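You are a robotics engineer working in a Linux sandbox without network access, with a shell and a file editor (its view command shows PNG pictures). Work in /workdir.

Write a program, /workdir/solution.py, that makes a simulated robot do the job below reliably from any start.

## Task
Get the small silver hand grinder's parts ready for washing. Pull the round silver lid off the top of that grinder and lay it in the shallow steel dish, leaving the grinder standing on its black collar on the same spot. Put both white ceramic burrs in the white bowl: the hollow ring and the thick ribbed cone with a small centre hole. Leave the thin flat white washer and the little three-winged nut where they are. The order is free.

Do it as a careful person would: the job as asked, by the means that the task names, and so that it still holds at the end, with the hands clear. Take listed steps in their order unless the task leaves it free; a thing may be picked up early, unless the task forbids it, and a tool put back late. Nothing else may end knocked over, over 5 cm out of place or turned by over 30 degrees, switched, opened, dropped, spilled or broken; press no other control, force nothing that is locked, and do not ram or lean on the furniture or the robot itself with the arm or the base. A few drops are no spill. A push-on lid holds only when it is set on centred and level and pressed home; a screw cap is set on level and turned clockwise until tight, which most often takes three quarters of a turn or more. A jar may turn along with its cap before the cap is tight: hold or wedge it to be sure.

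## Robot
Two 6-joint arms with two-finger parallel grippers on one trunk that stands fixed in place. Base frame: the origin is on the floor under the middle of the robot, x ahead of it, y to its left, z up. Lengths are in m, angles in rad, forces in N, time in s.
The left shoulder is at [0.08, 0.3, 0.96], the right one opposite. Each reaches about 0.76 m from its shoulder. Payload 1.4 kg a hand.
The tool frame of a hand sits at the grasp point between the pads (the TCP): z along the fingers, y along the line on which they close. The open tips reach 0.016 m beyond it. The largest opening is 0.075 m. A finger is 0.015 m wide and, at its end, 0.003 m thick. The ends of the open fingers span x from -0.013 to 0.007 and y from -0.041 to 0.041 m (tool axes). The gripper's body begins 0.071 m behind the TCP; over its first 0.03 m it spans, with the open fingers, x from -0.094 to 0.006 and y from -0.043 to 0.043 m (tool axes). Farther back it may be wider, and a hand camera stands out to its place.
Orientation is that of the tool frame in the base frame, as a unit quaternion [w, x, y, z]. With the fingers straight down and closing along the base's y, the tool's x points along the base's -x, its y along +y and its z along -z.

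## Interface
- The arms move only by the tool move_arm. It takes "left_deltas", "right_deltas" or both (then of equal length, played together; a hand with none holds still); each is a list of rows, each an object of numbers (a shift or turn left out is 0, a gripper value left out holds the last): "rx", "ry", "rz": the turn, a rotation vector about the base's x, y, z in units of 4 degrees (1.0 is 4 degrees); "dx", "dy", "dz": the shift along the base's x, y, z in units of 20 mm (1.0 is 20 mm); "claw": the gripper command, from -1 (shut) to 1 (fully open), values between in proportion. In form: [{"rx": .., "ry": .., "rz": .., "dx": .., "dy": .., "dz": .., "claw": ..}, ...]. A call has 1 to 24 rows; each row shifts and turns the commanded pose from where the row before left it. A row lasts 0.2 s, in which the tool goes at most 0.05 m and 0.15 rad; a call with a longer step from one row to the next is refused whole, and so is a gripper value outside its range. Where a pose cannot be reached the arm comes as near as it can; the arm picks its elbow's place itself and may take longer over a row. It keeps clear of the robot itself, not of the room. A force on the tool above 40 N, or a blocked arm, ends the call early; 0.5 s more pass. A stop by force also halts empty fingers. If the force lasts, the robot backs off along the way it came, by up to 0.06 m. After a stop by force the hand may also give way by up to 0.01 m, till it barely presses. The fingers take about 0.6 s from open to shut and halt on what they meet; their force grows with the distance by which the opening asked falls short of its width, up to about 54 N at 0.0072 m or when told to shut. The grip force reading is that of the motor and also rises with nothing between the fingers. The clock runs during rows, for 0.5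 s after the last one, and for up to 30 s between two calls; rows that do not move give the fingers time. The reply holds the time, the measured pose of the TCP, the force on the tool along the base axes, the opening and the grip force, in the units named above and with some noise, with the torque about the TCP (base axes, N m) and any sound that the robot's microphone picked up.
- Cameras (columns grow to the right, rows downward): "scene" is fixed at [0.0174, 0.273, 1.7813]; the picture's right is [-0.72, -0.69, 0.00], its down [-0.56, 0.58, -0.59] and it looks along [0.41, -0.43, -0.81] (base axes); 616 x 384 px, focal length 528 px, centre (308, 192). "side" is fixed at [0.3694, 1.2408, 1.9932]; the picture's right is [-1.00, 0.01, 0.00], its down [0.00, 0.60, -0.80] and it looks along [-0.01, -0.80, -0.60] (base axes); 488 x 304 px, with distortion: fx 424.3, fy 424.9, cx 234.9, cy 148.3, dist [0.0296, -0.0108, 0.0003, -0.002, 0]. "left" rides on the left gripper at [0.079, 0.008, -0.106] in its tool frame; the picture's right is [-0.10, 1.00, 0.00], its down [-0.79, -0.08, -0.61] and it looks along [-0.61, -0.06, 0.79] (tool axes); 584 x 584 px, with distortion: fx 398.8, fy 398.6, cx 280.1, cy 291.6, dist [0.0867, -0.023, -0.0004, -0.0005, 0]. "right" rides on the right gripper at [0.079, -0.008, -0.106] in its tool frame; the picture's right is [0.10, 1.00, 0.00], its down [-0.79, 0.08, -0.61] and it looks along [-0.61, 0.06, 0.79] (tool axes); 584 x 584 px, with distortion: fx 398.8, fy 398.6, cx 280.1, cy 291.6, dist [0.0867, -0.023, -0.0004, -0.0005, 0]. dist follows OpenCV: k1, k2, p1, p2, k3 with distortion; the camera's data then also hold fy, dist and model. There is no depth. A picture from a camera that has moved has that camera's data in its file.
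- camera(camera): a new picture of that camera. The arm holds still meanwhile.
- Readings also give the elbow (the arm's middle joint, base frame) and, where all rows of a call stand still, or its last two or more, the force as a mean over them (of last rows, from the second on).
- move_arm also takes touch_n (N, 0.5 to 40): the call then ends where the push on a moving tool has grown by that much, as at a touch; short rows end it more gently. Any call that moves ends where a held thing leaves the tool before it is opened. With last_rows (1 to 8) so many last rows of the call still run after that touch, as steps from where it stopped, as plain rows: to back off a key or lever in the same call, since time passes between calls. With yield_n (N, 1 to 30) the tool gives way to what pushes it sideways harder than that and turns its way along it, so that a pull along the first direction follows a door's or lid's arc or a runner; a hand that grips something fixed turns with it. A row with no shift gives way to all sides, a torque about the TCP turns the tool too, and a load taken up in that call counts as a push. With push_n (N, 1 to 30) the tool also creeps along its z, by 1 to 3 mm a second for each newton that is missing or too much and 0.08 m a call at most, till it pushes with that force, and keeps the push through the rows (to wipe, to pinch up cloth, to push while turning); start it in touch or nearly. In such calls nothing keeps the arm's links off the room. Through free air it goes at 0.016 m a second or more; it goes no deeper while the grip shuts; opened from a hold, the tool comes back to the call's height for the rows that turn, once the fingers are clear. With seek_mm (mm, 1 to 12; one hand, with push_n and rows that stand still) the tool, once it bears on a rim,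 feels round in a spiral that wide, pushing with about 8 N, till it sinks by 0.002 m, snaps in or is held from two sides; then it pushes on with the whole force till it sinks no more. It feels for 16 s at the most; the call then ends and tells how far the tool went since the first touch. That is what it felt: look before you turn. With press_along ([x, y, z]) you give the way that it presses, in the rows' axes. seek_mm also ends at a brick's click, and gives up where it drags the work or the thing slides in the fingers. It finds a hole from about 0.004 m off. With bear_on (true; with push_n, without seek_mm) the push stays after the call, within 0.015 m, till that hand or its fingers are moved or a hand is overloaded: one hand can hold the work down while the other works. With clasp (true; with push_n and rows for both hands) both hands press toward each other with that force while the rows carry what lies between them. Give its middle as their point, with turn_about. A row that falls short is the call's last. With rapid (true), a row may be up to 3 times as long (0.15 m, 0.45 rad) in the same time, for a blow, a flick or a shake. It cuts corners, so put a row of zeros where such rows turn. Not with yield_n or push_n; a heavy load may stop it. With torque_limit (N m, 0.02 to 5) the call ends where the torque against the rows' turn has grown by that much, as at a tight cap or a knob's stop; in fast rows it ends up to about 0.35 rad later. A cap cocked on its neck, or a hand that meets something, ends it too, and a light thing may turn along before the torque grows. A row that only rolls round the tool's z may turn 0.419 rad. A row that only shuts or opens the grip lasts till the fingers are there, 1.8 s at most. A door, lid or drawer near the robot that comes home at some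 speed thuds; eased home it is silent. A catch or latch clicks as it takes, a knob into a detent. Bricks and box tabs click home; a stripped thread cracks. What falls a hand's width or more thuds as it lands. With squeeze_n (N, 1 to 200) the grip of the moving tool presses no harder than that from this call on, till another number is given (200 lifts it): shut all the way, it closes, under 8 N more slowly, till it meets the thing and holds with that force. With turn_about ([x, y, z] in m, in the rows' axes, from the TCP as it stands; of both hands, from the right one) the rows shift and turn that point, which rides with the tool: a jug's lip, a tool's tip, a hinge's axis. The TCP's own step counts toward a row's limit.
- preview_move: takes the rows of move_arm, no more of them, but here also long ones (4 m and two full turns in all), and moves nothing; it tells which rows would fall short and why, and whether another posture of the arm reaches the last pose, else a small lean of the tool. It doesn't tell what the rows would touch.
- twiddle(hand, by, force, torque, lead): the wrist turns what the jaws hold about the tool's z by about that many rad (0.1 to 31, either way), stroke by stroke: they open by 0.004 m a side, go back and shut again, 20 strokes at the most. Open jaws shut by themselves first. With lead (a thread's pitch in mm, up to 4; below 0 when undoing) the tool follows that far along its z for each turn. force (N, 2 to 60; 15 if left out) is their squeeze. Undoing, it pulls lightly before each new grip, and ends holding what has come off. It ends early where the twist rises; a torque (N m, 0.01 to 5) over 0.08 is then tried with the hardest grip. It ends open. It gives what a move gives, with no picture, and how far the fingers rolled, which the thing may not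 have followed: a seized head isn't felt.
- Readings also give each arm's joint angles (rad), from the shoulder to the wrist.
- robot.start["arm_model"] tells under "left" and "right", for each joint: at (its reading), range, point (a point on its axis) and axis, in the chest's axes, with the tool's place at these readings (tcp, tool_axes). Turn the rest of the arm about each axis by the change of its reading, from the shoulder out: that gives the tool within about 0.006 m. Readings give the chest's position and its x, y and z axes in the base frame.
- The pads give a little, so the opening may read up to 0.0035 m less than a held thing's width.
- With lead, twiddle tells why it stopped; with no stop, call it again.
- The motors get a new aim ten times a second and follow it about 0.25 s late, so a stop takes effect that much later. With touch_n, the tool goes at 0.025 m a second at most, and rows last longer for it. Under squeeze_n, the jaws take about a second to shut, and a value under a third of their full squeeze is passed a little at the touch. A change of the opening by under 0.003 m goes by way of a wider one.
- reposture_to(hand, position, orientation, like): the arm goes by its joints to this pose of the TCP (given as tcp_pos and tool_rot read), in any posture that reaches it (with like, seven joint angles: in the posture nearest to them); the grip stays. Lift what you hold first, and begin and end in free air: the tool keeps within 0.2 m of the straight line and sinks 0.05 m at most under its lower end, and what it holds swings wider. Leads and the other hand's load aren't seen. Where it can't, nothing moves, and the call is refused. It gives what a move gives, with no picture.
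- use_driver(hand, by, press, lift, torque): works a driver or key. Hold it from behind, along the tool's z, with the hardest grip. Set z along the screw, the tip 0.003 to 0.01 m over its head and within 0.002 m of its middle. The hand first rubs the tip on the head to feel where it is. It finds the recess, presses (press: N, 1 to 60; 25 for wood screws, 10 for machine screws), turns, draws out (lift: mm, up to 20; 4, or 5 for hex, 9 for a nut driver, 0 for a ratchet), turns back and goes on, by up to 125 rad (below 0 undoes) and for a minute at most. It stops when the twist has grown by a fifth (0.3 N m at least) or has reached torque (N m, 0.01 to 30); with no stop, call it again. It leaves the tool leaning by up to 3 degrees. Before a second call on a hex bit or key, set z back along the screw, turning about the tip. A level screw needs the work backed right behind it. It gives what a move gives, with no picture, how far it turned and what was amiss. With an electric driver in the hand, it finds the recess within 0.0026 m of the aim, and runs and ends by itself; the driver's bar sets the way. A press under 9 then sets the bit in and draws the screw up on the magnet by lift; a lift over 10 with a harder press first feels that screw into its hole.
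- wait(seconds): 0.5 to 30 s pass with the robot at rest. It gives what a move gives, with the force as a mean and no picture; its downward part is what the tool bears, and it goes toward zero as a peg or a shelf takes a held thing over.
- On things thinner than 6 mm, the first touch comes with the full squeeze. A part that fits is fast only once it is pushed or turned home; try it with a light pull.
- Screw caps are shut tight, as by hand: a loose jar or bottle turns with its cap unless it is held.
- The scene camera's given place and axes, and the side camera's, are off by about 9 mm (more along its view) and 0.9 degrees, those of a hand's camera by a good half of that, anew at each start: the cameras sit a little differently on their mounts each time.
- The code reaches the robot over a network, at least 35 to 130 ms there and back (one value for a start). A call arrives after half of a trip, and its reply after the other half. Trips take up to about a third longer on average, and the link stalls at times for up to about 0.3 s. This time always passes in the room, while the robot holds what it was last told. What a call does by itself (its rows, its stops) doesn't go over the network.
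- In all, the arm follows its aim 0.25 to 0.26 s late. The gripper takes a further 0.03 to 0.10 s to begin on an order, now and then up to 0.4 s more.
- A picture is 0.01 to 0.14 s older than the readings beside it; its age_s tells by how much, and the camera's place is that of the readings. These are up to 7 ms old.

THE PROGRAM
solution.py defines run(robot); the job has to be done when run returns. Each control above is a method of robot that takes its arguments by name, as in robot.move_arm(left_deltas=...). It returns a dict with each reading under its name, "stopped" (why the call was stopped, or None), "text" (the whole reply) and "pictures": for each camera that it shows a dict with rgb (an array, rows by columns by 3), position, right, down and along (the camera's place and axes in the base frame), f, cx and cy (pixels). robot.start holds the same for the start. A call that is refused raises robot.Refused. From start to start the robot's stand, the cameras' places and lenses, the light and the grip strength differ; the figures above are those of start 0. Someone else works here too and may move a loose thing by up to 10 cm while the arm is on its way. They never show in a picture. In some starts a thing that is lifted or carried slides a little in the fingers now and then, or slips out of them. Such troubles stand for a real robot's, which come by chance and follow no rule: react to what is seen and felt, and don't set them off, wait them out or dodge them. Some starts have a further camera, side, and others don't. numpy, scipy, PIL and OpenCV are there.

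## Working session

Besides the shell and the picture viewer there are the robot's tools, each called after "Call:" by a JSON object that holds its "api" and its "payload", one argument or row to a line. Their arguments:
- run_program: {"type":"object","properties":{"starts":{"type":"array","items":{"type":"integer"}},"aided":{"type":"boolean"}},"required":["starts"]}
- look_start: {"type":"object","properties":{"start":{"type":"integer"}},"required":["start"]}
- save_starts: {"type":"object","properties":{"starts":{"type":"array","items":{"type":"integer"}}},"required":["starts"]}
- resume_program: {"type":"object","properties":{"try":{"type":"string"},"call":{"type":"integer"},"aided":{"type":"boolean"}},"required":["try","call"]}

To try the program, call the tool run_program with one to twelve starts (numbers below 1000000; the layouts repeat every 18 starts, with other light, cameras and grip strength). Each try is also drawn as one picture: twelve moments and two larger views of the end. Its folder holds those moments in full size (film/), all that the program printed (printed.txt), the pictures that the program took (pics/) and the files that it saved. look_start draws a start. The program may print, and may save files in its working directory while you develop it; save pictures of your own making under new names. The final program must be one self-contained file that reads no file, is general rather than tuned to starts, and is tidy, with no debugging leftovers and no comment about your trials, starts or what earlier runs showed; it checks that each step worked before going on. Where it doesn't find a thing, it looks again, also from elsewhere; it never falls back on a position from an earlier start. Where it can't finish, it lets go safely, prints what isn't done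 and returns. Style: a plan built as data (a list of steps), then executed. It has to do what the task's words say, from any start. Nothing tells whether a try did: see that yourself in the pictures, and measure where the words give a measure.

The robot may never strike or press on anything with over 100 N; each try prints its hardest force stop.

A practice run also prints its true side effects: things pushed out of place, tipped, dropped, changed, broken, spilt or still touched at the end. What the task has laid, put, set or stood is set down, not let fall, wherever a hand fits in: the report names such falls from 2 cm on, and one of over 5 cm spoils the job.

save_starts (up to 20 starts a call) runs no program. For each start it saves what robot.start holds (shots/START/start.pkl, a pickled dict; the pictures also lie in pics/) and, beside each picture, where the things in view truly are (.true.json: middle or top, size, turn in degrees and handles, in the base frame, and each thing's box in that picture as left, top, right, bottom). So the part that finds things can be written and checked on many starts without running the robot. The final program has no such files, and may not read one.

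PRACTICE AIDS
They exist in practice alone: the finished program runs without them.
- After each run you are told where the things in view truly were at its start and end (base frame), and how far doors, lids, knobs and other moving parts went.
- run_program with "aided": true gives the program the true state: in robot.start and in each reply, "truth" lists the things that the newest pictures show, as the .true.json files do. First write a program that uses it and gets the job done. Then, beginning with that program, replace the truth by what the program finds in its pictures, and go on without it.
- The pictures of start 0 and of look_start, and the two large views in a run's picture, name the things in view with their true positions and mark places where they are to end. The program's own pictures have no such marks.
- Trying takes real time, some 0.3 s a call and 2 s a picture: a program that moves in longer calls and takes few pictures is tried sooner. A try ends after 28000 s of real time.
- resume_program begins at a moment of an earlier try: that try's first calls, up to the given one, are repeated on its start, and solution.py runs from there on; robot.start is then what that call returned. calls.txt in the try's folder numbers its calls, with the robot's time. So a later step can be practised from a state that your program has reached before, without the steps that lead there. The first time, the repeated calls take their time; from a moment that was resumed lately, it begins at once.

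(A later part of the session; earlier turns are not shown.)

Call:
{"api": "run_program", "payload": {
  "starts": [301,302,303,304,305,306,307,308,309,310,311,312]
}}

```text
start 301: the program ran to its end; ended at 321 s after 182 calls; force stops 0; side effects: none; picture: runs/058_start301/film.png
truly, at the start (base frame, m): small coffee grinder middle [0.63, -0.07, 0.961], turned 90.0 degrees; small grinder cone burr middle [0.64, 0.05, 0.908], turned 90.0 degrees; white cupping bowl middle [0.53, 0.03, 0.929], turned 90.0 degrees; small grinder ring burr middle [0.6, 0.13, 0.907], turned 90.0 degrees; small grinder catch cup middle [0.515, -0.296, 0.926], turned 90.0 degrees; steel parts dish middle [0.56, -0.19, 0.912], turned 90.0 degrees; dark roast jar middle [0.5, -0.64, 0.947], turned 90.0 degrees; coffee press middle [0.54, 0.63, 0.986], turned 110.0 degrees; dark roast jar lid middle [0.5, -0.64, 0.996], turned 90.0 degrees; small grinder lid middle [0.63, -0.07, 1.0], turned 90.0 degrees; plunger middle [0.549, 0.605, 1.023], turned 110.0 degrees
truly, at the end (base frame, m): small coffee grinder middle [0.63, -0.071, 0.961], turned 90.0 degrees; small grinder cone burr middle [0.533, 0.027, 0.915], turned 111.0 degrees; white cupping bowl middle [0.53, 0.03, 0.929], turned 90.0 degrees; small grinder ring burr middle [0.534, 0.026, 0.914], turned 67.0 degrees; small grinder catch cup middle [0.515, -0.296, 0.926], turned 90.0 degrees; small grinder lid middle [0.56, -0.188, 0.913], turned -57.0 degrees; steel parts dish middle [0.56, -0.19, 0.912], turned 90.0 degrees; plunger middle [0.549, 0.605, 1.023], turned 110.0 degrees; dark roast jar lid middle [0.5, -0.64, 0.996], turned 90.0 degrees
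truly, parts that move: small grinder crank knob turns from 0 (shut) to 360 (open) degrees: -0 at the start, -0 to -0 on the way, -0 at the end; small grinder shaft turns from 0 (shut) to 360 (open) degrees: -0 at the start, -0 to -0 on the way, 0 at the end; tall grinder crank knob turns from 0 (shut) to 360 (open) degrees: 0 at the start, 0 to 0 on the way, 0 at the end

start 302: the program ran to its end; ended at 326 s after 188 calls; force stops 0; side effects: none; picture: runs/058_start302/film.png
truly, at the start (base frame, m): small coffee grinder middle [0.58, -0.07, 0.961], turned 90.0 degrees; small grinder cone burr middle [0.59, 0.05, 0.908], turned 90.0 degrees; white cupping bowl middle [0.48, 0.03, 0.929], turned 90.0 degrees; small grinder ring burr middle [0.55, 0.13, 0.907], turned 90.0 degrees; small grinder catch cup middle [0.465, -0.296, 0.926], turned 90.0 degrees; steel parts dish middle [0.51, -0.19, 0.912], turned 90.0 degrees; dark roast jar middle [0.45, -0.64, 0.947], turned 90.0 degrees; small grinder lid middle [0.58, -0.07, 1.0], turned 90.0 degrees; coffee press middle [0.49, 0.63, 0.986], turned 110.0 degrees; dark roast jar lid middle [0.45, -0.64, 0.996], turned 90.0 degrees; plunger middle [0.499, 0.605, 1.023], turned 110.0 degrees
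truly, at the end (base frame, m): small coffee grinder middle [0.581, -0.069, 0.961], turned 88.0 degrees; small grinder cone burr middle [0.481, 0.028, 0.915], turned 122.0 degrees; white cupping bowl middle [0.48, 0.03, 0.929], turned 89.0 degrees; small grinder ring burr middle [0.48, 0.029, 0.914], turned 76.0 degrees; small grinder catch cup middle [0.465, -0.296, 0.926], turned 90.0 degrees; small grinder lid middle [0.512, -0.188, 0.913], turned -61.0 degrees; steel parts dish middle [0.51, -0.19, 0.912], turned 90.0 degrees; plunger middle [0.499, 0.605, 1.023], turned 110.0 degrees; dark roast jar lid middle [0.45, -0.64, 0.996], turned 90.0 degrees; coffee press middle [0.49, 0.63, 0.986], turned 110.0 degrees
truly, parts that move: small grinder crank knob turns from 0 (shut) to 360 (open) degrees: -0 at the start, -0 to -0 on the way, -0 at the end; small grinder shaft turns from 0 (shut) to 360 (open) degrees: -0 at the start, -0.9 to -0 on the way, -0.8 at the end; tall grinder crank knob turns from 0 (shut) to 360 (open) degrees: 0 at the start, 0 to 0 on the way, 0 at the end

start 303: the program ran to its end; ended at 419 s after 232 calls; force stops 0; side effects: none; picture: runs/058_start303/film.png
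truly, at the start (base frame, m): small coffee grinder middle [0.63, -0.07, 0.961], turned 90.0 degrees; small grinder cone burr middle [0.64, 0.05, 0.908], turned 90.0 degrees; white cupping bowl middle [0.53, 0.03, 0.929], turned 90.0 degrees; small grinder ring burr middle [0.6, 0.13, 0.907], turned 90.0 degrees; small grinder catch cup middle [0.515, -0.296, 0.926], turned 90.0 degrees; steel parts dish middle [0.56, -0.19, 0.912], turned 90.0 degrees; dark roast jar middle [0.5, -0.64, 0.947], turned 90.0 degrees; coffee press middle [0.54, 0.63, 0.986], turned 110.0 degrees; dark roast jar lid middle [0.5, -0.64, 0.996], turned 90.0 degrees; small grinder lid middle [0.63, -0.07, 1.0], turned 90.0 degrees; plunger middle [0.549, 0.605, 1.023], turned 110.0 degrees
truly, at the end (base frame, m): small coffee grinder middle [0.628, -0.069, 0.961], turned 90.0 degrees; small grinder cone burr middle [0.534, 0.028, 0.917], turned 115.0 degrees; white cupping bowl middle [0.53, 0.03, 0.929], turned 90.0 degrees; small grinder ring burr middle [0.536, 0.027, 0.914], turned 77.0 degrees; small grinder catch cup middle [0.515, -0.296, 0.926], turned 90.0 degrees; small grinder lid middle [0.562, -0.19, 0.913], turned -60.0 degrees; steel parts dish middle [0.56, -0.19, 0.912], turned 90.0 degrees; plunger middle [0.549, 0.605, 1.023], turned 110.0 degrees
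truly, parts that move: small grinder crank knob turns from 0 (shut) to 360 (open) degrees: -0 at the start, -0 to -0 on the way, -0 at the end; small grinder shaft turns from 0 (shut) to 360 (open) degrees: -0 at the start, -0.3 to -0 on the way, -0.3 at the end; tall grinder crank knob turns from 0 (shut) to 360 (open) degrees: 0 at the start, 0 to 0 on the way, 0 at the end
Trouble: the cone is not to be seen in the bowl.
Not confirmed: that the cone is where it belongs.

start 304: the program ran to its end; ended at 313 s after 163 calls; force stops 0; side effects: none; picture: runs/058_start304/film.png
truly, at the start (base frame, m): small coffee grinder middle [0.58, -0.07, 0.961], turned 90.0 degrees; small grinder cone burr middle [0.59, 0.05, 0.908], turned 90.0 degrees; white cupping bowl middle [0.48, 0.03, 0.929], turned 90.0 degrees; small grinder ring burr middle [0.55, 0.13, 0.907], turned 90.0 degrees; small grinder catch cup middle [0.465, -0.296, 0.926], turned 90.0 degrees; steel parts dish middle [0.51, -0.19, 0.912], turned 90.0 degrees; dark roast jar middle [0.45, -0.64, 0.947], turned 90.0 degrees; small grinder lid middle [0.58, -0.07, 1.0], turned 90.0 degrees; coffee press middle [0.49, 0.63, 0.986], turned 110.0 degrees; dark roast jar lid middle [0.45, -0.64, 0.996], turned 90.0 degrees; plunger middle [0.499, 0.605, 1.023], turned 110.0 degrees
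truly, at the end (base frame, m): small coffee grinder middle [0.578, -0.069, 0.961], turned 89.0 degrees; small grinder cone burr middle [0.48, 0.03, 0.915], turned 130.0 degrees; white cupping bowl middle [0.48, 0.03, 0.929], turned 90.0 degrees; small grinder ring burr middle [0.479, 0.031, 0.914], turned 78.0 degrees; small grinder catch cup middle [0.465, -0.296, 0.926], turned 90.0 degrees; small grinder lid middle [0.512, -0.188, 0.913], turned -59.0 degrees; steel parts dish middle [0.51, -0.19, 0.912], turned 90.0 degrees; plunger middle [0.499, 0.605, 1.023], turned 110.0 degrees; dark roast jar lid middle [0.45, -0.64, 0.996], turned 90.0 degrees; coffee press middle [0.49, 0.63, 0.986], turned 110.0 degrees
truly, parts that move: small grinder crank knob turns from 0 (shut) to 360 (open) degrees: -0 at the start, -0 to -0 on the way, -0 at the end; small grinder shaft turns from 0 (shut) to 360 (open) degrees: -0 at the start, -0.2 to -0 on the way, 0 at the end; tall grinder crank knob turns from 0 (shut) to 360 (open) degrees: 0 at the start, 0 to 0 on the way, 0 at the end
Trouble: the grinder is not between the fingers.

start 305: the program ran to its end; ended at 316 s after 184 calls; force stops 0; side effects: none; picture: runs/058_start305/film.png
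truly, at the start (base frame, m): small coffee grinder middle [0.58, -0.07, 0.961], turned 90.0 degrees; small grinder cone burr middle [0.59, 0.05, 0.908], turned 90.0 degrees; white cupping bowl middle [0.48, 0.03, 0.929], turned 90.0 degrees; small grinder ring burr middle [0.55, 0.13, 0.907], turned 90.0 degrees; small grinder catch cup middle [0.465, -0.296, 0.926], turned 90.0 degrees; steel parts dish middle [0.51, -0.19, 0.912], turned 90.0 degrees; dark roast jar middle [0.45, -0.64, 0.947], turned 90.0 degrees; coffee press middle [0.49, 0.63, 0.986], turned 110.0 degrees; small grinder lid middle [0.58, -0.07, 1.0], turned 90.0 degrees; dark roast jar lid middle [0.45, -0.64, 0.996], turned 90.0 degrees; plunger middle [0.499, 0.605, 1.023], turned 110.0 degrees
truly, at the end (base frame, m): small coffee grinder middle [0.578, -0.07, 0.961], turned 88.0 degrees; small grinder cone burr middle [0.479, 0.031, 0.915], turned 126.0 degrees; white cupping bowl middle [0.48, 0.03, 0.929], turned 90.0 degrees; small grinder ring burr middle [0.48, 0.032, 0.914], turned 77.0 degrees; small grinder catch cup middle [0.465, -0.296, 0.926], turned 90.0 degrees; small grinder lid middle [0.513, -0.188, 0.913], turned -54.0 degrees; steel parts dish middle [0.51, -0.19, 0.912], turned 90.0 degrees; plunger middle [0.499, 0.605, 1.023], turned 110.0 degrees; coffee press middle [0.49, 0.63, 0.986], turned 110.0 degrees
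truly, parts that move: small grinder crank knob turns from 0 (shut) to 360 (open) degrees: -0 at the start, -0 to -0 on the way, -0 at the end; small grinder shaft turns from 0 (shut) to 360 (open) degrees: -0 at the start, -0 to 0.3 on the way, 0.3 at the end; tall grinder crank knob turns from 0 (shut) to 360 (open) degrees: 0 at the start, 0 to 0 on the way, 0 at the end

start 306: the program ran to its end; ended at 306 s after 178 calls; force stops 0; side effects: none; picture: runs/058_start306/film.png
truly, at the start (base frame, m): small coffee grinder middle [0.53, -0.07, 0.961], turned 90.0 degrees; small grinder cone burr middle [0.54, 0.05, 0.908], turned 90.0 degrees; white cupping bowl middle [0.43, 0.03, 0.929], turned 90.0 degrees; small grinder ring burr middle [0.5, 0.13, 0.907], turned 90.0 degrees; dark roast jar lid middle [0.4, -0.64, 0.996], turned 90.0 degrees; small grinder catch cup middle [0.415, -0.296, 0.926], turned 90.0 degrees; dark roast jar middle [0.4, -0.64, 0.947], turned 90.0 degrees; plunger middle [0.449, 0.605, 1.023], turned 110.0 degrees; coffee press middle [0.44, 0.63, 0.986], turned 110.0 degrees; light roast jar lid middle [0.44, -0.75, 0.996], turned 90.0 degrees; steel parts dish middle [0.46, -0.19, 0.912], turned 90.0 degrees; light roast jar middle [0.44, -0.75, 0.947], turned 90.0 degrees; small grinder lid middle [0.53, -0.07, 1.0], turned 90.0 degrees
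truly, at the end (base frame, m): small coffee grinder middle [0.532, -0.071, 0.961], turned 90.0 degrees; small grinder cone burr middle [0.431, 0.03, 0.915], turned 109.0 degrees; white cupping bowl middle [0.43, 0.03, 0.929], turned 90.0 degrees; small grinder ring burr middle [0.43, 0.031, 0.914], turned 75.0 degrees; small grinder catch cup middle [0.415, -0.296, 0.926], turned 90.0 degrees; small grinder lid middle [0.464, -0.19, 0.913], turned 10.0 degrees; steel parts dish middle [0.46, -0.19, 0.912], turned 90.0 degrees; plunger middle [0.449, 0.605, 1.023], turned 110.0 degrees; coffee press middle [0.44, 0.63, 0.986], turned 110.0 degrees; dark roast jar lid middle [0.4, -0.64, 0.996], turned 90.0 degrees; small grinder click washer middle [0.675, 0.008, 0.902], turned 105.0 degrees; small grinder crank knob middle [0.748, -0.169, 0.923], turned to -0.0 degrees (shut 0.0, open 360.0)
truly, parts that move: small grinder crank knob turns from 0 (shut) to 360 (open) degrees: -0 at the start, -0 to -0 on the way, -0 at the end; small grinder shaft turns from 0 (shut) to 360 (open) degrees: -0 at the start, -0 to -0 on the way, 0 at the end; tall grinder crank knob turns from 0 (shut) to 360 (open) degrees: 0 at the start, 0 to 0 on the way, 0 at the end

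start 307: the program ran to its end; ended at 367 s after 212 calls; force stops 0; side effects: none; picture: runs/058_start307/film.png
truly, at the start (base frame, m): small coffee grinder middle [0.63, -0.07, 0.961], turned 90.0 degrees; small grinder cone burr middle [0.64, 0.05, 0.908], turned 90.0 degrees; white cupping bowl middle [0.53, 0.03, 0.929], turned 90.0 degrees; small grinder ring burr middle [0.6, 0.13, 0.907], turned 90.0 degrees; small grinder catch cup middle [0.515, -0.296, 0.926], turned 90.0 degrees; steel parts dish middle [0.56, -0.19, 0.912], turned 90.0 degrees; dark roast jar middle [0.5, -0.64, 0.947], turned 90.0 degrees; coffee press middle [0.54, 0.63, 0.986], turned 110.0 degrees; dark roast jar lid middle [0.5, -0.64, 0.996], turned 90.0 degrees; small grinder lid middle [0.63, -0.07, 1.0], turned 90.0 degrees; plunger middle [0.549, 0.605, 1.023], turned 110.0 degrees
truly, at the end (base frame, m): small coffee grinder middle [0.629, -0.07, 0.961], turned 89.0 degrees; small grinder cone burr middle [0.534, 0.027, 0.917], turned 118.0 degrees; white cupping bowl middle [0.53, 0.03, 0.929], turned 90.0 degrees; small grinder ring burr middle [0.535, 0.026, 0.914], turned 66.0 degrees; small grinder catch cup middle [0.515, -0.296, 0.926], turned 90.0 degrees; small grinder lid middle [0.566, -0.189, 0.913], turned -56.0 degrees; steel parts dish middle [0.56, -0.19, 0.912], turned 90.0 degrees; plunger middle [0.549, 0.605, 1.023], turned 110.0 degrees
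truly, parts that move: small grinder crank knob turns from 0 (shut) to 360 (open) degrees: -0 at the start, -0 to -0 on the way, -0 at the end; small grinder shaft turns from 0 (shut) to 360 (open) degrees: -0 at the start, -0.3 to -0 on the way, -0.3 at the end; tall grinder crank knob turns from 0 (shut) to 360 (open) degrees: 0 at the start, 0 to 0 on the way, 0 at the end
Trouble: the left arm was stopped (stopped in row 8 (left hand): the held thing left the tool; the commanded pose is now the measured one).
Trouble: the ring has slipped from the left hand.

start 308: the program ran to its end; ended at 310 s after 187 calls; force stops 0; side effects: none; picture: runs/058_start308/film.png
truly, at the start (base frame, m): small coffee grinder middle [0.58, -0.07, 0.961], turned 90.0 degrees; small grinder cone burr middle [0.59, 0.05, 0.908], turned 90.0 degrees; white cupping bowl middle [0.48, 0.03, 0.929], turned 90.0 degrees; small grinder ring burr middle [0.55, 0.13, 0.907], turned 90.0 degrees; small grinder catch cup middle [0.465, -0.296, 0.926], turned 90.0 degrees; steel parts dish middle [0.51, -0.19, 0.912], turned 90.0 degrees; small grinder lid middle [0.58, -0.07, 1.0], turned 90.0 degrees; coffee press middle [0.49, 0.63, 0.986], turned 110.0 degrees; dark roast jar lid middle [0.45, -0.64, 0.996], turned 90.0 degrees; plunger middle [0.499, 0.605, 1.023], turned 110.0 degrees
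truly, at the end (base frame, m): small coffee grinder middle [0.581, -0.071, 0.961], turned 89.0 degrees; small grinder cone burr middle [0.482, 0.03, 0.915], turned 122.0 degrees; white cupping bowl middle [0.48, 0.03, 0.929], turned 90.0 degrees; small grinder ring burr middle [0.482, 0.031, 0.914], turned 76.0 degrees; small grinder catch cup middle [0.465, -0.296, 0.926], turned 90.0 degrees; small grinder lid middle [0.514, -0.189, 0.913], turned -55.0 degrees; steel parts dish middle [0.51, -0.19, 0.912], turned 90.0 degrees; plunger middle [0.499, 0.605, 1.023], turned 110.0 degrees; dark roast jar lid middle [0.45, -0.64, 0.996], turned 90.0 degrees; coffee press middle [0.49, 0.63, 0.986], turned 110.0 degrees
truly, parts that move: small grinder crank knob turns from 0 (shut) to 360 (open) degrees: -0 at the start, -0 to -0 on the way, -0 at the end; small grinder shaft turns from 0 (shut) to 360 (open) degrees: -0 at the start, -0.1 to -0 on the way, -0.1 at the end; tall grinder crank knob turns from 0 (shut) to 360 (open) degrees: 0 at the start, 0 to 0 on the way, 0 at the end

start 309: the program ran to its end; ended at 254 s after 147 calls; force stops 0; side effects: none; picture: runs/058_start309/film.png
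truly, at the start (base frame, m): small coffee grinder middle [0.53, -0.07, 0.961], turned 90.0 degrees; small grinder cone burr middle [0.54, 0.05, 0.908], turned 90.0 degrees; white cupping bowl middle [0.43, 0.03, 0.929], turned 90.0 degrees; small grinder ring burr middle [0.5, 0.13, 0.907], turned 90.0 degrees; dark roast jar lid middle [0.4, -0.64, 0.996], turned 90.0 degrees; dark roast jar middle [0.4, -0.64, 0.947], turned 90.0 degrees; small grinder catch cup middle [0.415, -0.296, 0.926], turned 90.0 degrees; coffee press middle [0.44, 0.63, 0.986], turned 110.0 degrees; steel parts dish middle [0.46, -0.19, 0.912], turned 90.0 degrees; small grinder lid middle [0.53, -0.07, 1.0], turned 90.0 degrees
truly, at the end (base frame, m): small coffee grinder middle [0.528, -0.069, 0.961], turned 90.0 degrees; small grinder cone burr middle [0.43, 0.031, 0.915], turned 74.0 degrees; white cupping bowl middle [0.43, 0.03, 0.929], turned 90.0 degrees; small grinder ring burr middle [0.429, 0.031, 0.914], turned 75.0 degrees; small grinder catch cup middle [0.415, -0.296, 0.926], turned 90.0 degrees; small grinder lid middle [0.463, -0.189, 0.913], turned 1.0 degrees; steel parts dish middle [0.46, -0.19, 0.912], turned 90.0 degrees; coffee press middle [0.44, 0.63, 0.986], turned 110.0 degrees; dark roast jar lid middle [0.4, -0.64, 0.996], turned 90.0 degrees; small grinder crank knob middle [0.748, -0.169, 0.923], turned to -0.0 degrees (shut 0.0, open 360.0)
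truly, parts that move: small grinder crank knob turns from 0 (shut) to 360 (open) degrees: -0 at the start, -0 to -0 on the way, -0 at the end; small grinder shaft turns from 0 (shut) to 360 (open) degrees: -0 at the start, -0.1 to -0 on the way, -0.1 at the end; tall grinder crank knob turns from 0 (shut) to 360 (open) degrees: 0 at the start, 0 to 0 on the way, 0 at the end

start 310: the program ran to its end; ended at 310 s after 179 calls; force stops 0; side effects: none; picture: runs/058_start310/film.png
truly, at the start (base frame, m): small coffee grinder middle [0.63, -0.07, 0.961], turned 90.0 degrees; small grinder cone burr middle [0.64, 0.05, 0.908], turned 90.0 degrees; white cupping bowl middle [0.53, 0.03, 0.929], turned 90.0 degrees; small grinder ring burr middle [0.6, 0.13, 0.907], turned 90.0 degrees; small grinder catch cup middle [0.515, -0.296, 0.926], turned 90.0 degrees; steel parts dish middle [0.56, -0.19, 0.912], turned 90.0 degrees; dark roast jar middle [0.5, -0.64, 0.947], turned 90.0 degrees; coffee press middle [0.54, 0.63, 0.986], turned 110.0 degrees; dark roast jar lid middle [0.5, -0.64, 0.996], turned 90.0 degrees; small grinder lid middle [0.63, -0.07, 1.0], turned 90.0 degrees; plunger middle [0.549, 0.605, 1.023], turned 110.0 degrees
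truly, at the end (base frame, m): small coffee grinder middle [0.63, -0.07, 0.961], turned 90.0 degrees; small grinder cone burr middle [0.532, 0.029, 0.915], turned 116.0 degrees; white cupping bowl middle [0.53, 0.03, 0.929], turned 90.0 degrees; small grinder ring burr middle [0.531, 0.03, 0.914], turned 78.0 degrees; small grinder catch cup middle [0.515, -0.296, 0.926], turned 90.0 degrees; small grinder lid middle [0.557, -0.192, 0.913], turned -57.0 degrees; steel parts dish middle [0.56, -0.19, 0.912], turned 90.0 degrees; plunger middle [0.549, 0.605, 1.023], turned 110.0 degrees; dark roast jar lid middle [0.5, -0.64, 0.996], turned 90.0 degrees
truly, parts that move: small grinder crank knob turns from 0 (shut) to 360 (open) degrees: -0 at the start, -0 to -0 on the way, -0 at the end; small grinder shaft turns from 0 (shut) to 360 (open) degrees: -0 at the start, -0.7 to -0 on the way, -0.7 at the end; tall grinder crank knob turns from 0 (shut) to 360 (open) degrees: 0 at the start, 0 to 0 on the way, 0 at the end

start 311: the program ran to its end; ended at 336 s after 194 calls; force stops 0; side effects: none; picture: runs/058_start311/film.png
truly, at the start (base frame, m): small coffee grinder middle [0.58, -0.07, 0.961], turned 90.0 degrees; small grinder cone burr middle [0.59, 0.05, 0.908], turned 90.0 degrees; white cupping bowl middle [0.48, 0.03, 0.929], turned 90.0 degrees; small grinder ring burr middle [0.55, 0.13, 0.907], turned 90.0 degrees; small grinder catch cup middle [0.465, -0.296, 0.926], turned 90.0 degrees; steel parts dish middle [0.51, -0.19, 0.912], turned 90.0 degrees; dark roast jar middle [0.45, -0.64, 0.947], turned 90.0 degrees; small grinder lid middle [0.58, -0.07, 1.0], turned 90.0 degrees; coffee press middle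 [0.49, 0.63, 0.986], turned 110.0 degrees; dark roast jar lid middle [0.45, -0.64, 0.996], turned 90.0 degrees; plunger middle [0.499, 0.605, 1.023], turned 110.0 degrees
truly, at the end (base frame, m): small coffee grinder middle [0.58, -0.067, 0.961], turned 90.0 degrees; small grinder cone burr middle [0.478, 0.03, 0.92], turned 115.0 degrees; white cupping bowl middle [0.48, 0.03, 0.929], turned 90.0 degrees; small grinder ring burr middle [0.475, 0.032, 0.914], turned 71.0 degrees; small grinder catch cup middle [0.465, -0.296, 0.926], turned 90.0 degrees; small grinder lid middle [0.513, -0.19, 0.913], turned -56.0 degrees; steel parts dish middle [0.51, -0.19, 0.912], turned 90.0 degrees; plunger middle [0.499, 0.605, 1.023], turned 110.0 degrees; dark roast jar lid middle [0.45, -0.64, 0.996], turned 90.0 degrees; coffee press middle [0.49, 0.63, 0.986], turned 110.0 degrees
truly, parts that move: small grinder crank knob turns from 0 (shut) to 360 (open) degrees: -0 at the start, -0 to -0 on the way, -0 at the end; small grinder shaft turns from 0 (shut) to 360 (open) degrees: -0 at the start, -0.1 to -0 on the way, -0.1 at the end; tall grinder crank knob turns from 0 (shut) to 360 (open) degrees: 0 at the start, 0 to 0 on the way, 0 at the end

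start 312: the program ran to its end; ended at 249 s after 139 calls; force stops 0; side effects: none; picture: runs/058_start312/film.png
truly, at the start (base frame, m): small coffee grinder middle [0.53, -0.07, 0.961], turned 90.0 degrees; small grinder cone burr middle [0.54, 0.05, 0.908], turned 90.0 degrees; white cupping bowl middle [0.43, 0.03, 0.929], turned 90.0 degrees; small grinder ring burr middle [0.5, 0.13, 0.907], turned 90.0 degrees; dark roast jar lid middle [0.4, -0.64, 0.996], turned 90.0 degrees; dark roast jar middle [0.4, -0.64, 0.947], turned 90.0 degrees; small grinder catch cup middle [0.415, -0.296, 0.926], turned 90.0 degrees; coffee press middle [0.44, 0.63, 0.986], turned 110.0 degrees; steel parts dish middle [0.46, -0.19, 0.912], turned 90.0 degrees; small grinder lid middle [0.53, -0.07, 1.0], turned 90.0 degrees
truly, at the end (base frame, m): small coffee grinder middle [0.529, -0.07, 0.961], turned 90.0 degrees; small grinder cone burr middle [0.427, 0.031, 0.915], turned 77.0 degrees; white cupping bowl middle [0.43, 0.03, 0.929], turned 90.0 degrees; small grinder ring burr middle [0.428, 0.032, 0.914], turned 75.0 degrees; small grinder catch cup middle [0.415, -0.296, 0.926], turned 90.0 degrees; small grinder lid middle [0.461, -0.189, 0.913], turned 1.0 degrees; steel parts dish middle [0.46, -0.19, 0.912], turned 90.0 degrees; coffee press middle [0.44, 0.63, 0.986], turned 110.0 degrees; small grinder crank knob middle [0.748, -0.169, 0.923], turned to -0.0 degrees (shut 0.0, open 360.0)
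truly, parts that move: small grinder crank knob turns from 0 (shut) to 360 (open) degrees: -0 at the start, -0 to -0 on the way, -0 at the end; small grinder shaft turns from 0 (shut) to 360 (open) degrees: -0 at the start, -0 to -0 on the way, 0 at the end; tall grinder crank knob turns from 0 (shut) to 360 (open) degrees: 0 at the start, 0 to 0 on the way, 0 at the end
```

```bash
cd /workdir; cmp solution.py dev/final_058.py && echo same; ls runs/058_start301/film | tail -5; python3 - <<'EOF'
import cv2,glob,numpy as np
tiles=[]
for s in range(301,313):
    f=sorted(glob.glob(f'/workdir/runs/058_start{s}/film/*'))
    im=cv2.imread([x for x in f if x.endswith(('.png','.jpg'))][11])
    h,w=im.shape[:2]
    t=cv2.resize(im[int(.42*h):int(.9*h),int(.24*w):int(.7*w)],(390,254),interpolation=cv2.INTER_CUBIC)
    cv2.putText(t,str(s),(5,20),0,0.7,(255,255,255),2); tiles.append(t)
cv2.imwrite('/workdir/dev/end058.png',np.vstack([np.hstack(tiles[i:i+4]) for i in (0,4,8)]))
print(im.shape)
EOF
for s in 303 304 307; do echo == $s; ls runs/058_start$s/pics/*_left.png | xargs -n1 basename | cut -c1-3 | tr '\n' ' '; echo; done; grep -n "" runs/058_start307/calls.txt | sed -n 20,40p | tr '\n' ';'
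```

```text
same
07_166s.png
08_200s.png
09_236s.png
10_278s.png
11_321s.png
(400, 640, 3)
== 303
000 003 006 016 021 025 029 032 047 050 056 060 065 080 085 091 096 098 102 105 115 120 129 137 140 150 157 161 164 168 173 177 225 229 233 235 237 239 240 250 256 261 264 267 
== 304
000 003 006 015 021 024 033 036 042 046 050 063 066 072 076 080 086 092 095 097 101 110 112 114 116 120 122 164 167 169 171 173 178 179 183 188 190 194 
== 307
000 003 006 016 021 024 028 032 050 054 059 064 081 084 090 094 099 107 111 119 122 127 131 142 144 148 151 157 161 208 210 215 219 222 225 226 237 242 244 247 
20:20 54.3 s move_arm;21:21 56.1 s move_arm;22:22 56.2 s camera;23:23 60.9 s move_arm;24:24 62.0 s move_arm;25:25 62.1 s camera;26:26 65.9 s move_arm;27:27 66.9 s move_arm;28:28 68.0 s move_arm;29:29 69.0 s move_arm;30:30 70.1 s move_arm;31:31 71.4 s wait;32:32 73.3 s move_arm;33:33 74.5 s move_arm;34:34 77.5 s move_arm;35:35 79.6 s wait;36:36 81.7 s wait;37:37 84.2 s move_arm;38:38 85.5 s move_arm;39:39 85.6 s camera;40:40 90.1 s move_arm;
```

View /workdir/dev/end058.png

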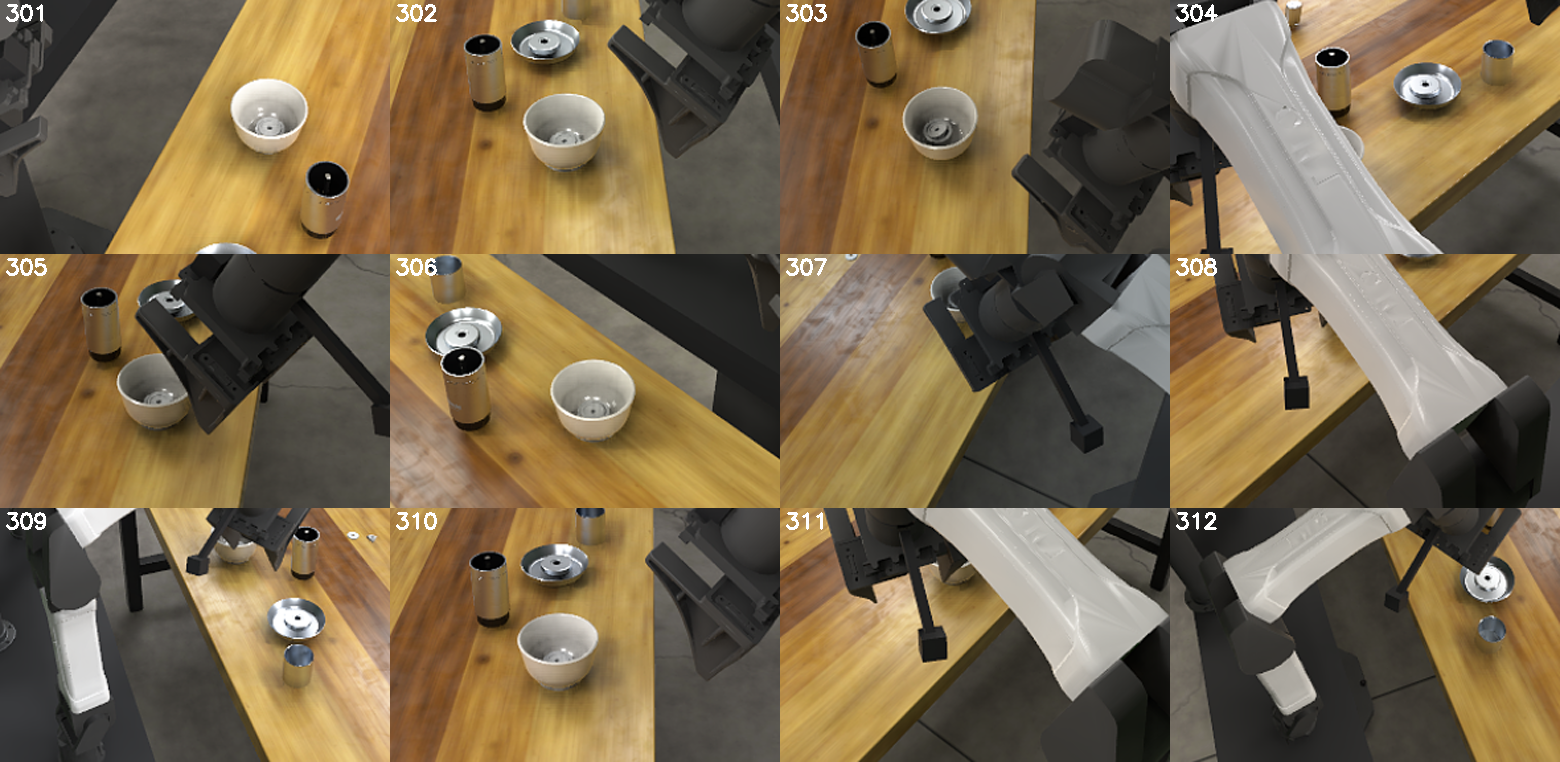

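```bash
cd /workdir; python3 - <<'EOF'
import cv2,glob,numpy as np
tiles=[]
for s in range(301,313):
    im=cv2.imread(sorted(glob.glob(f'/workdir/runs/058_start{s}/pics/*_left.png'))[-1])
    t=cv2.resize(im[:380][::-1,::-1],(390,254),interpolation=cv2.INTER_AREA)
    cv2.putText(t,str(s),(5,20),0,0.7,(0,255,0),2); tiles.append(t)
cv2.imwrite('/workdir/dev/end058b.png',np.vstack([np.hstack(tiles[i:i+4]) for i in (0,4,8)]))
tiles=[]
for s,ns in ((304,('066','072','076','080','086','092')),(307,('032','050','054','059','064','081'))):
    for n in ns:
        t=cv2.resize(cv2.imread(f'/workdir/runs/058_start{s}/pics/{n}_left.png'),(260,260),interpolation=cv2.INTER_AREA)
        cv2.putText(t,f'{s}/{n}',(5,20),0,0.6,(0,255,0),2); tiles.append(t)
cv2.imwrite('/workdir/dev/tr058.png',np.vstack([np.hstack(tiles[i:i+6]) for i in (0,6)]))
EOF
```

```text
(no output)
```

View /workdir/dev/end058b.png

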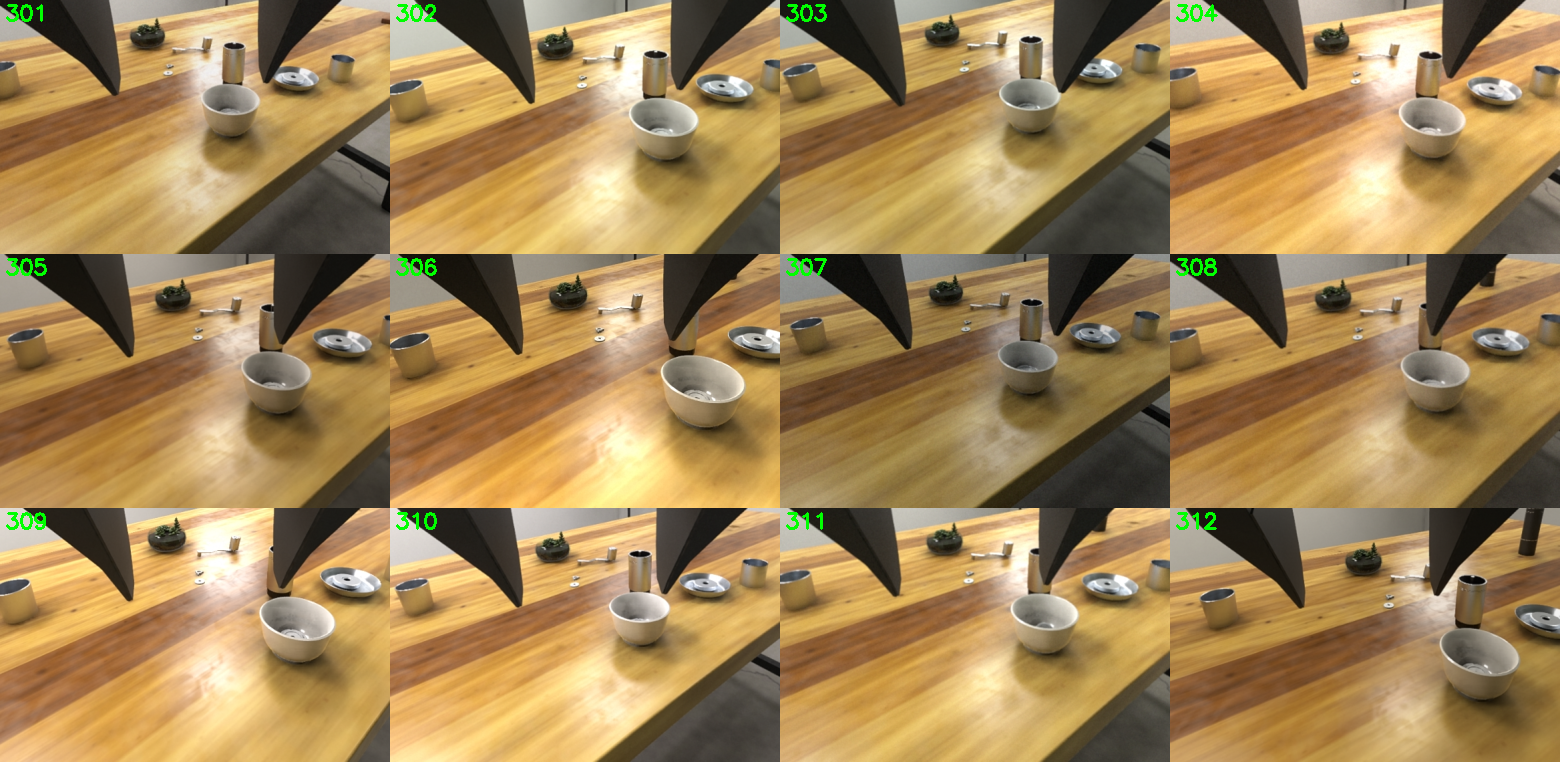

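View /workdir/dev/tr058.png

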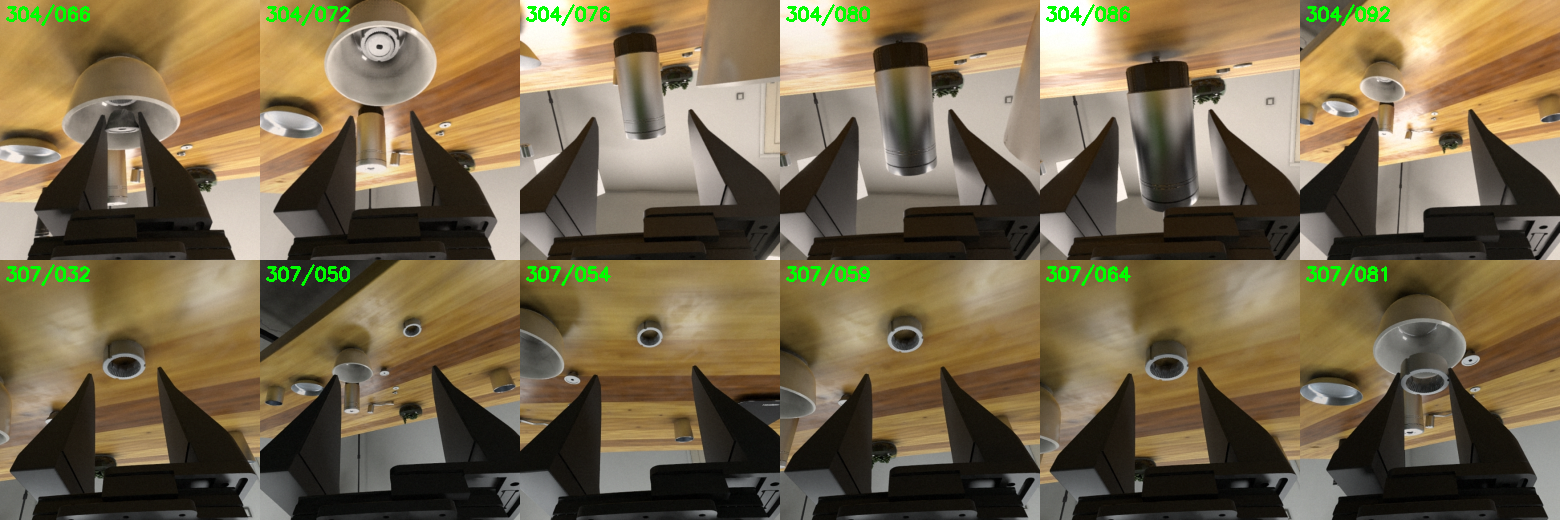

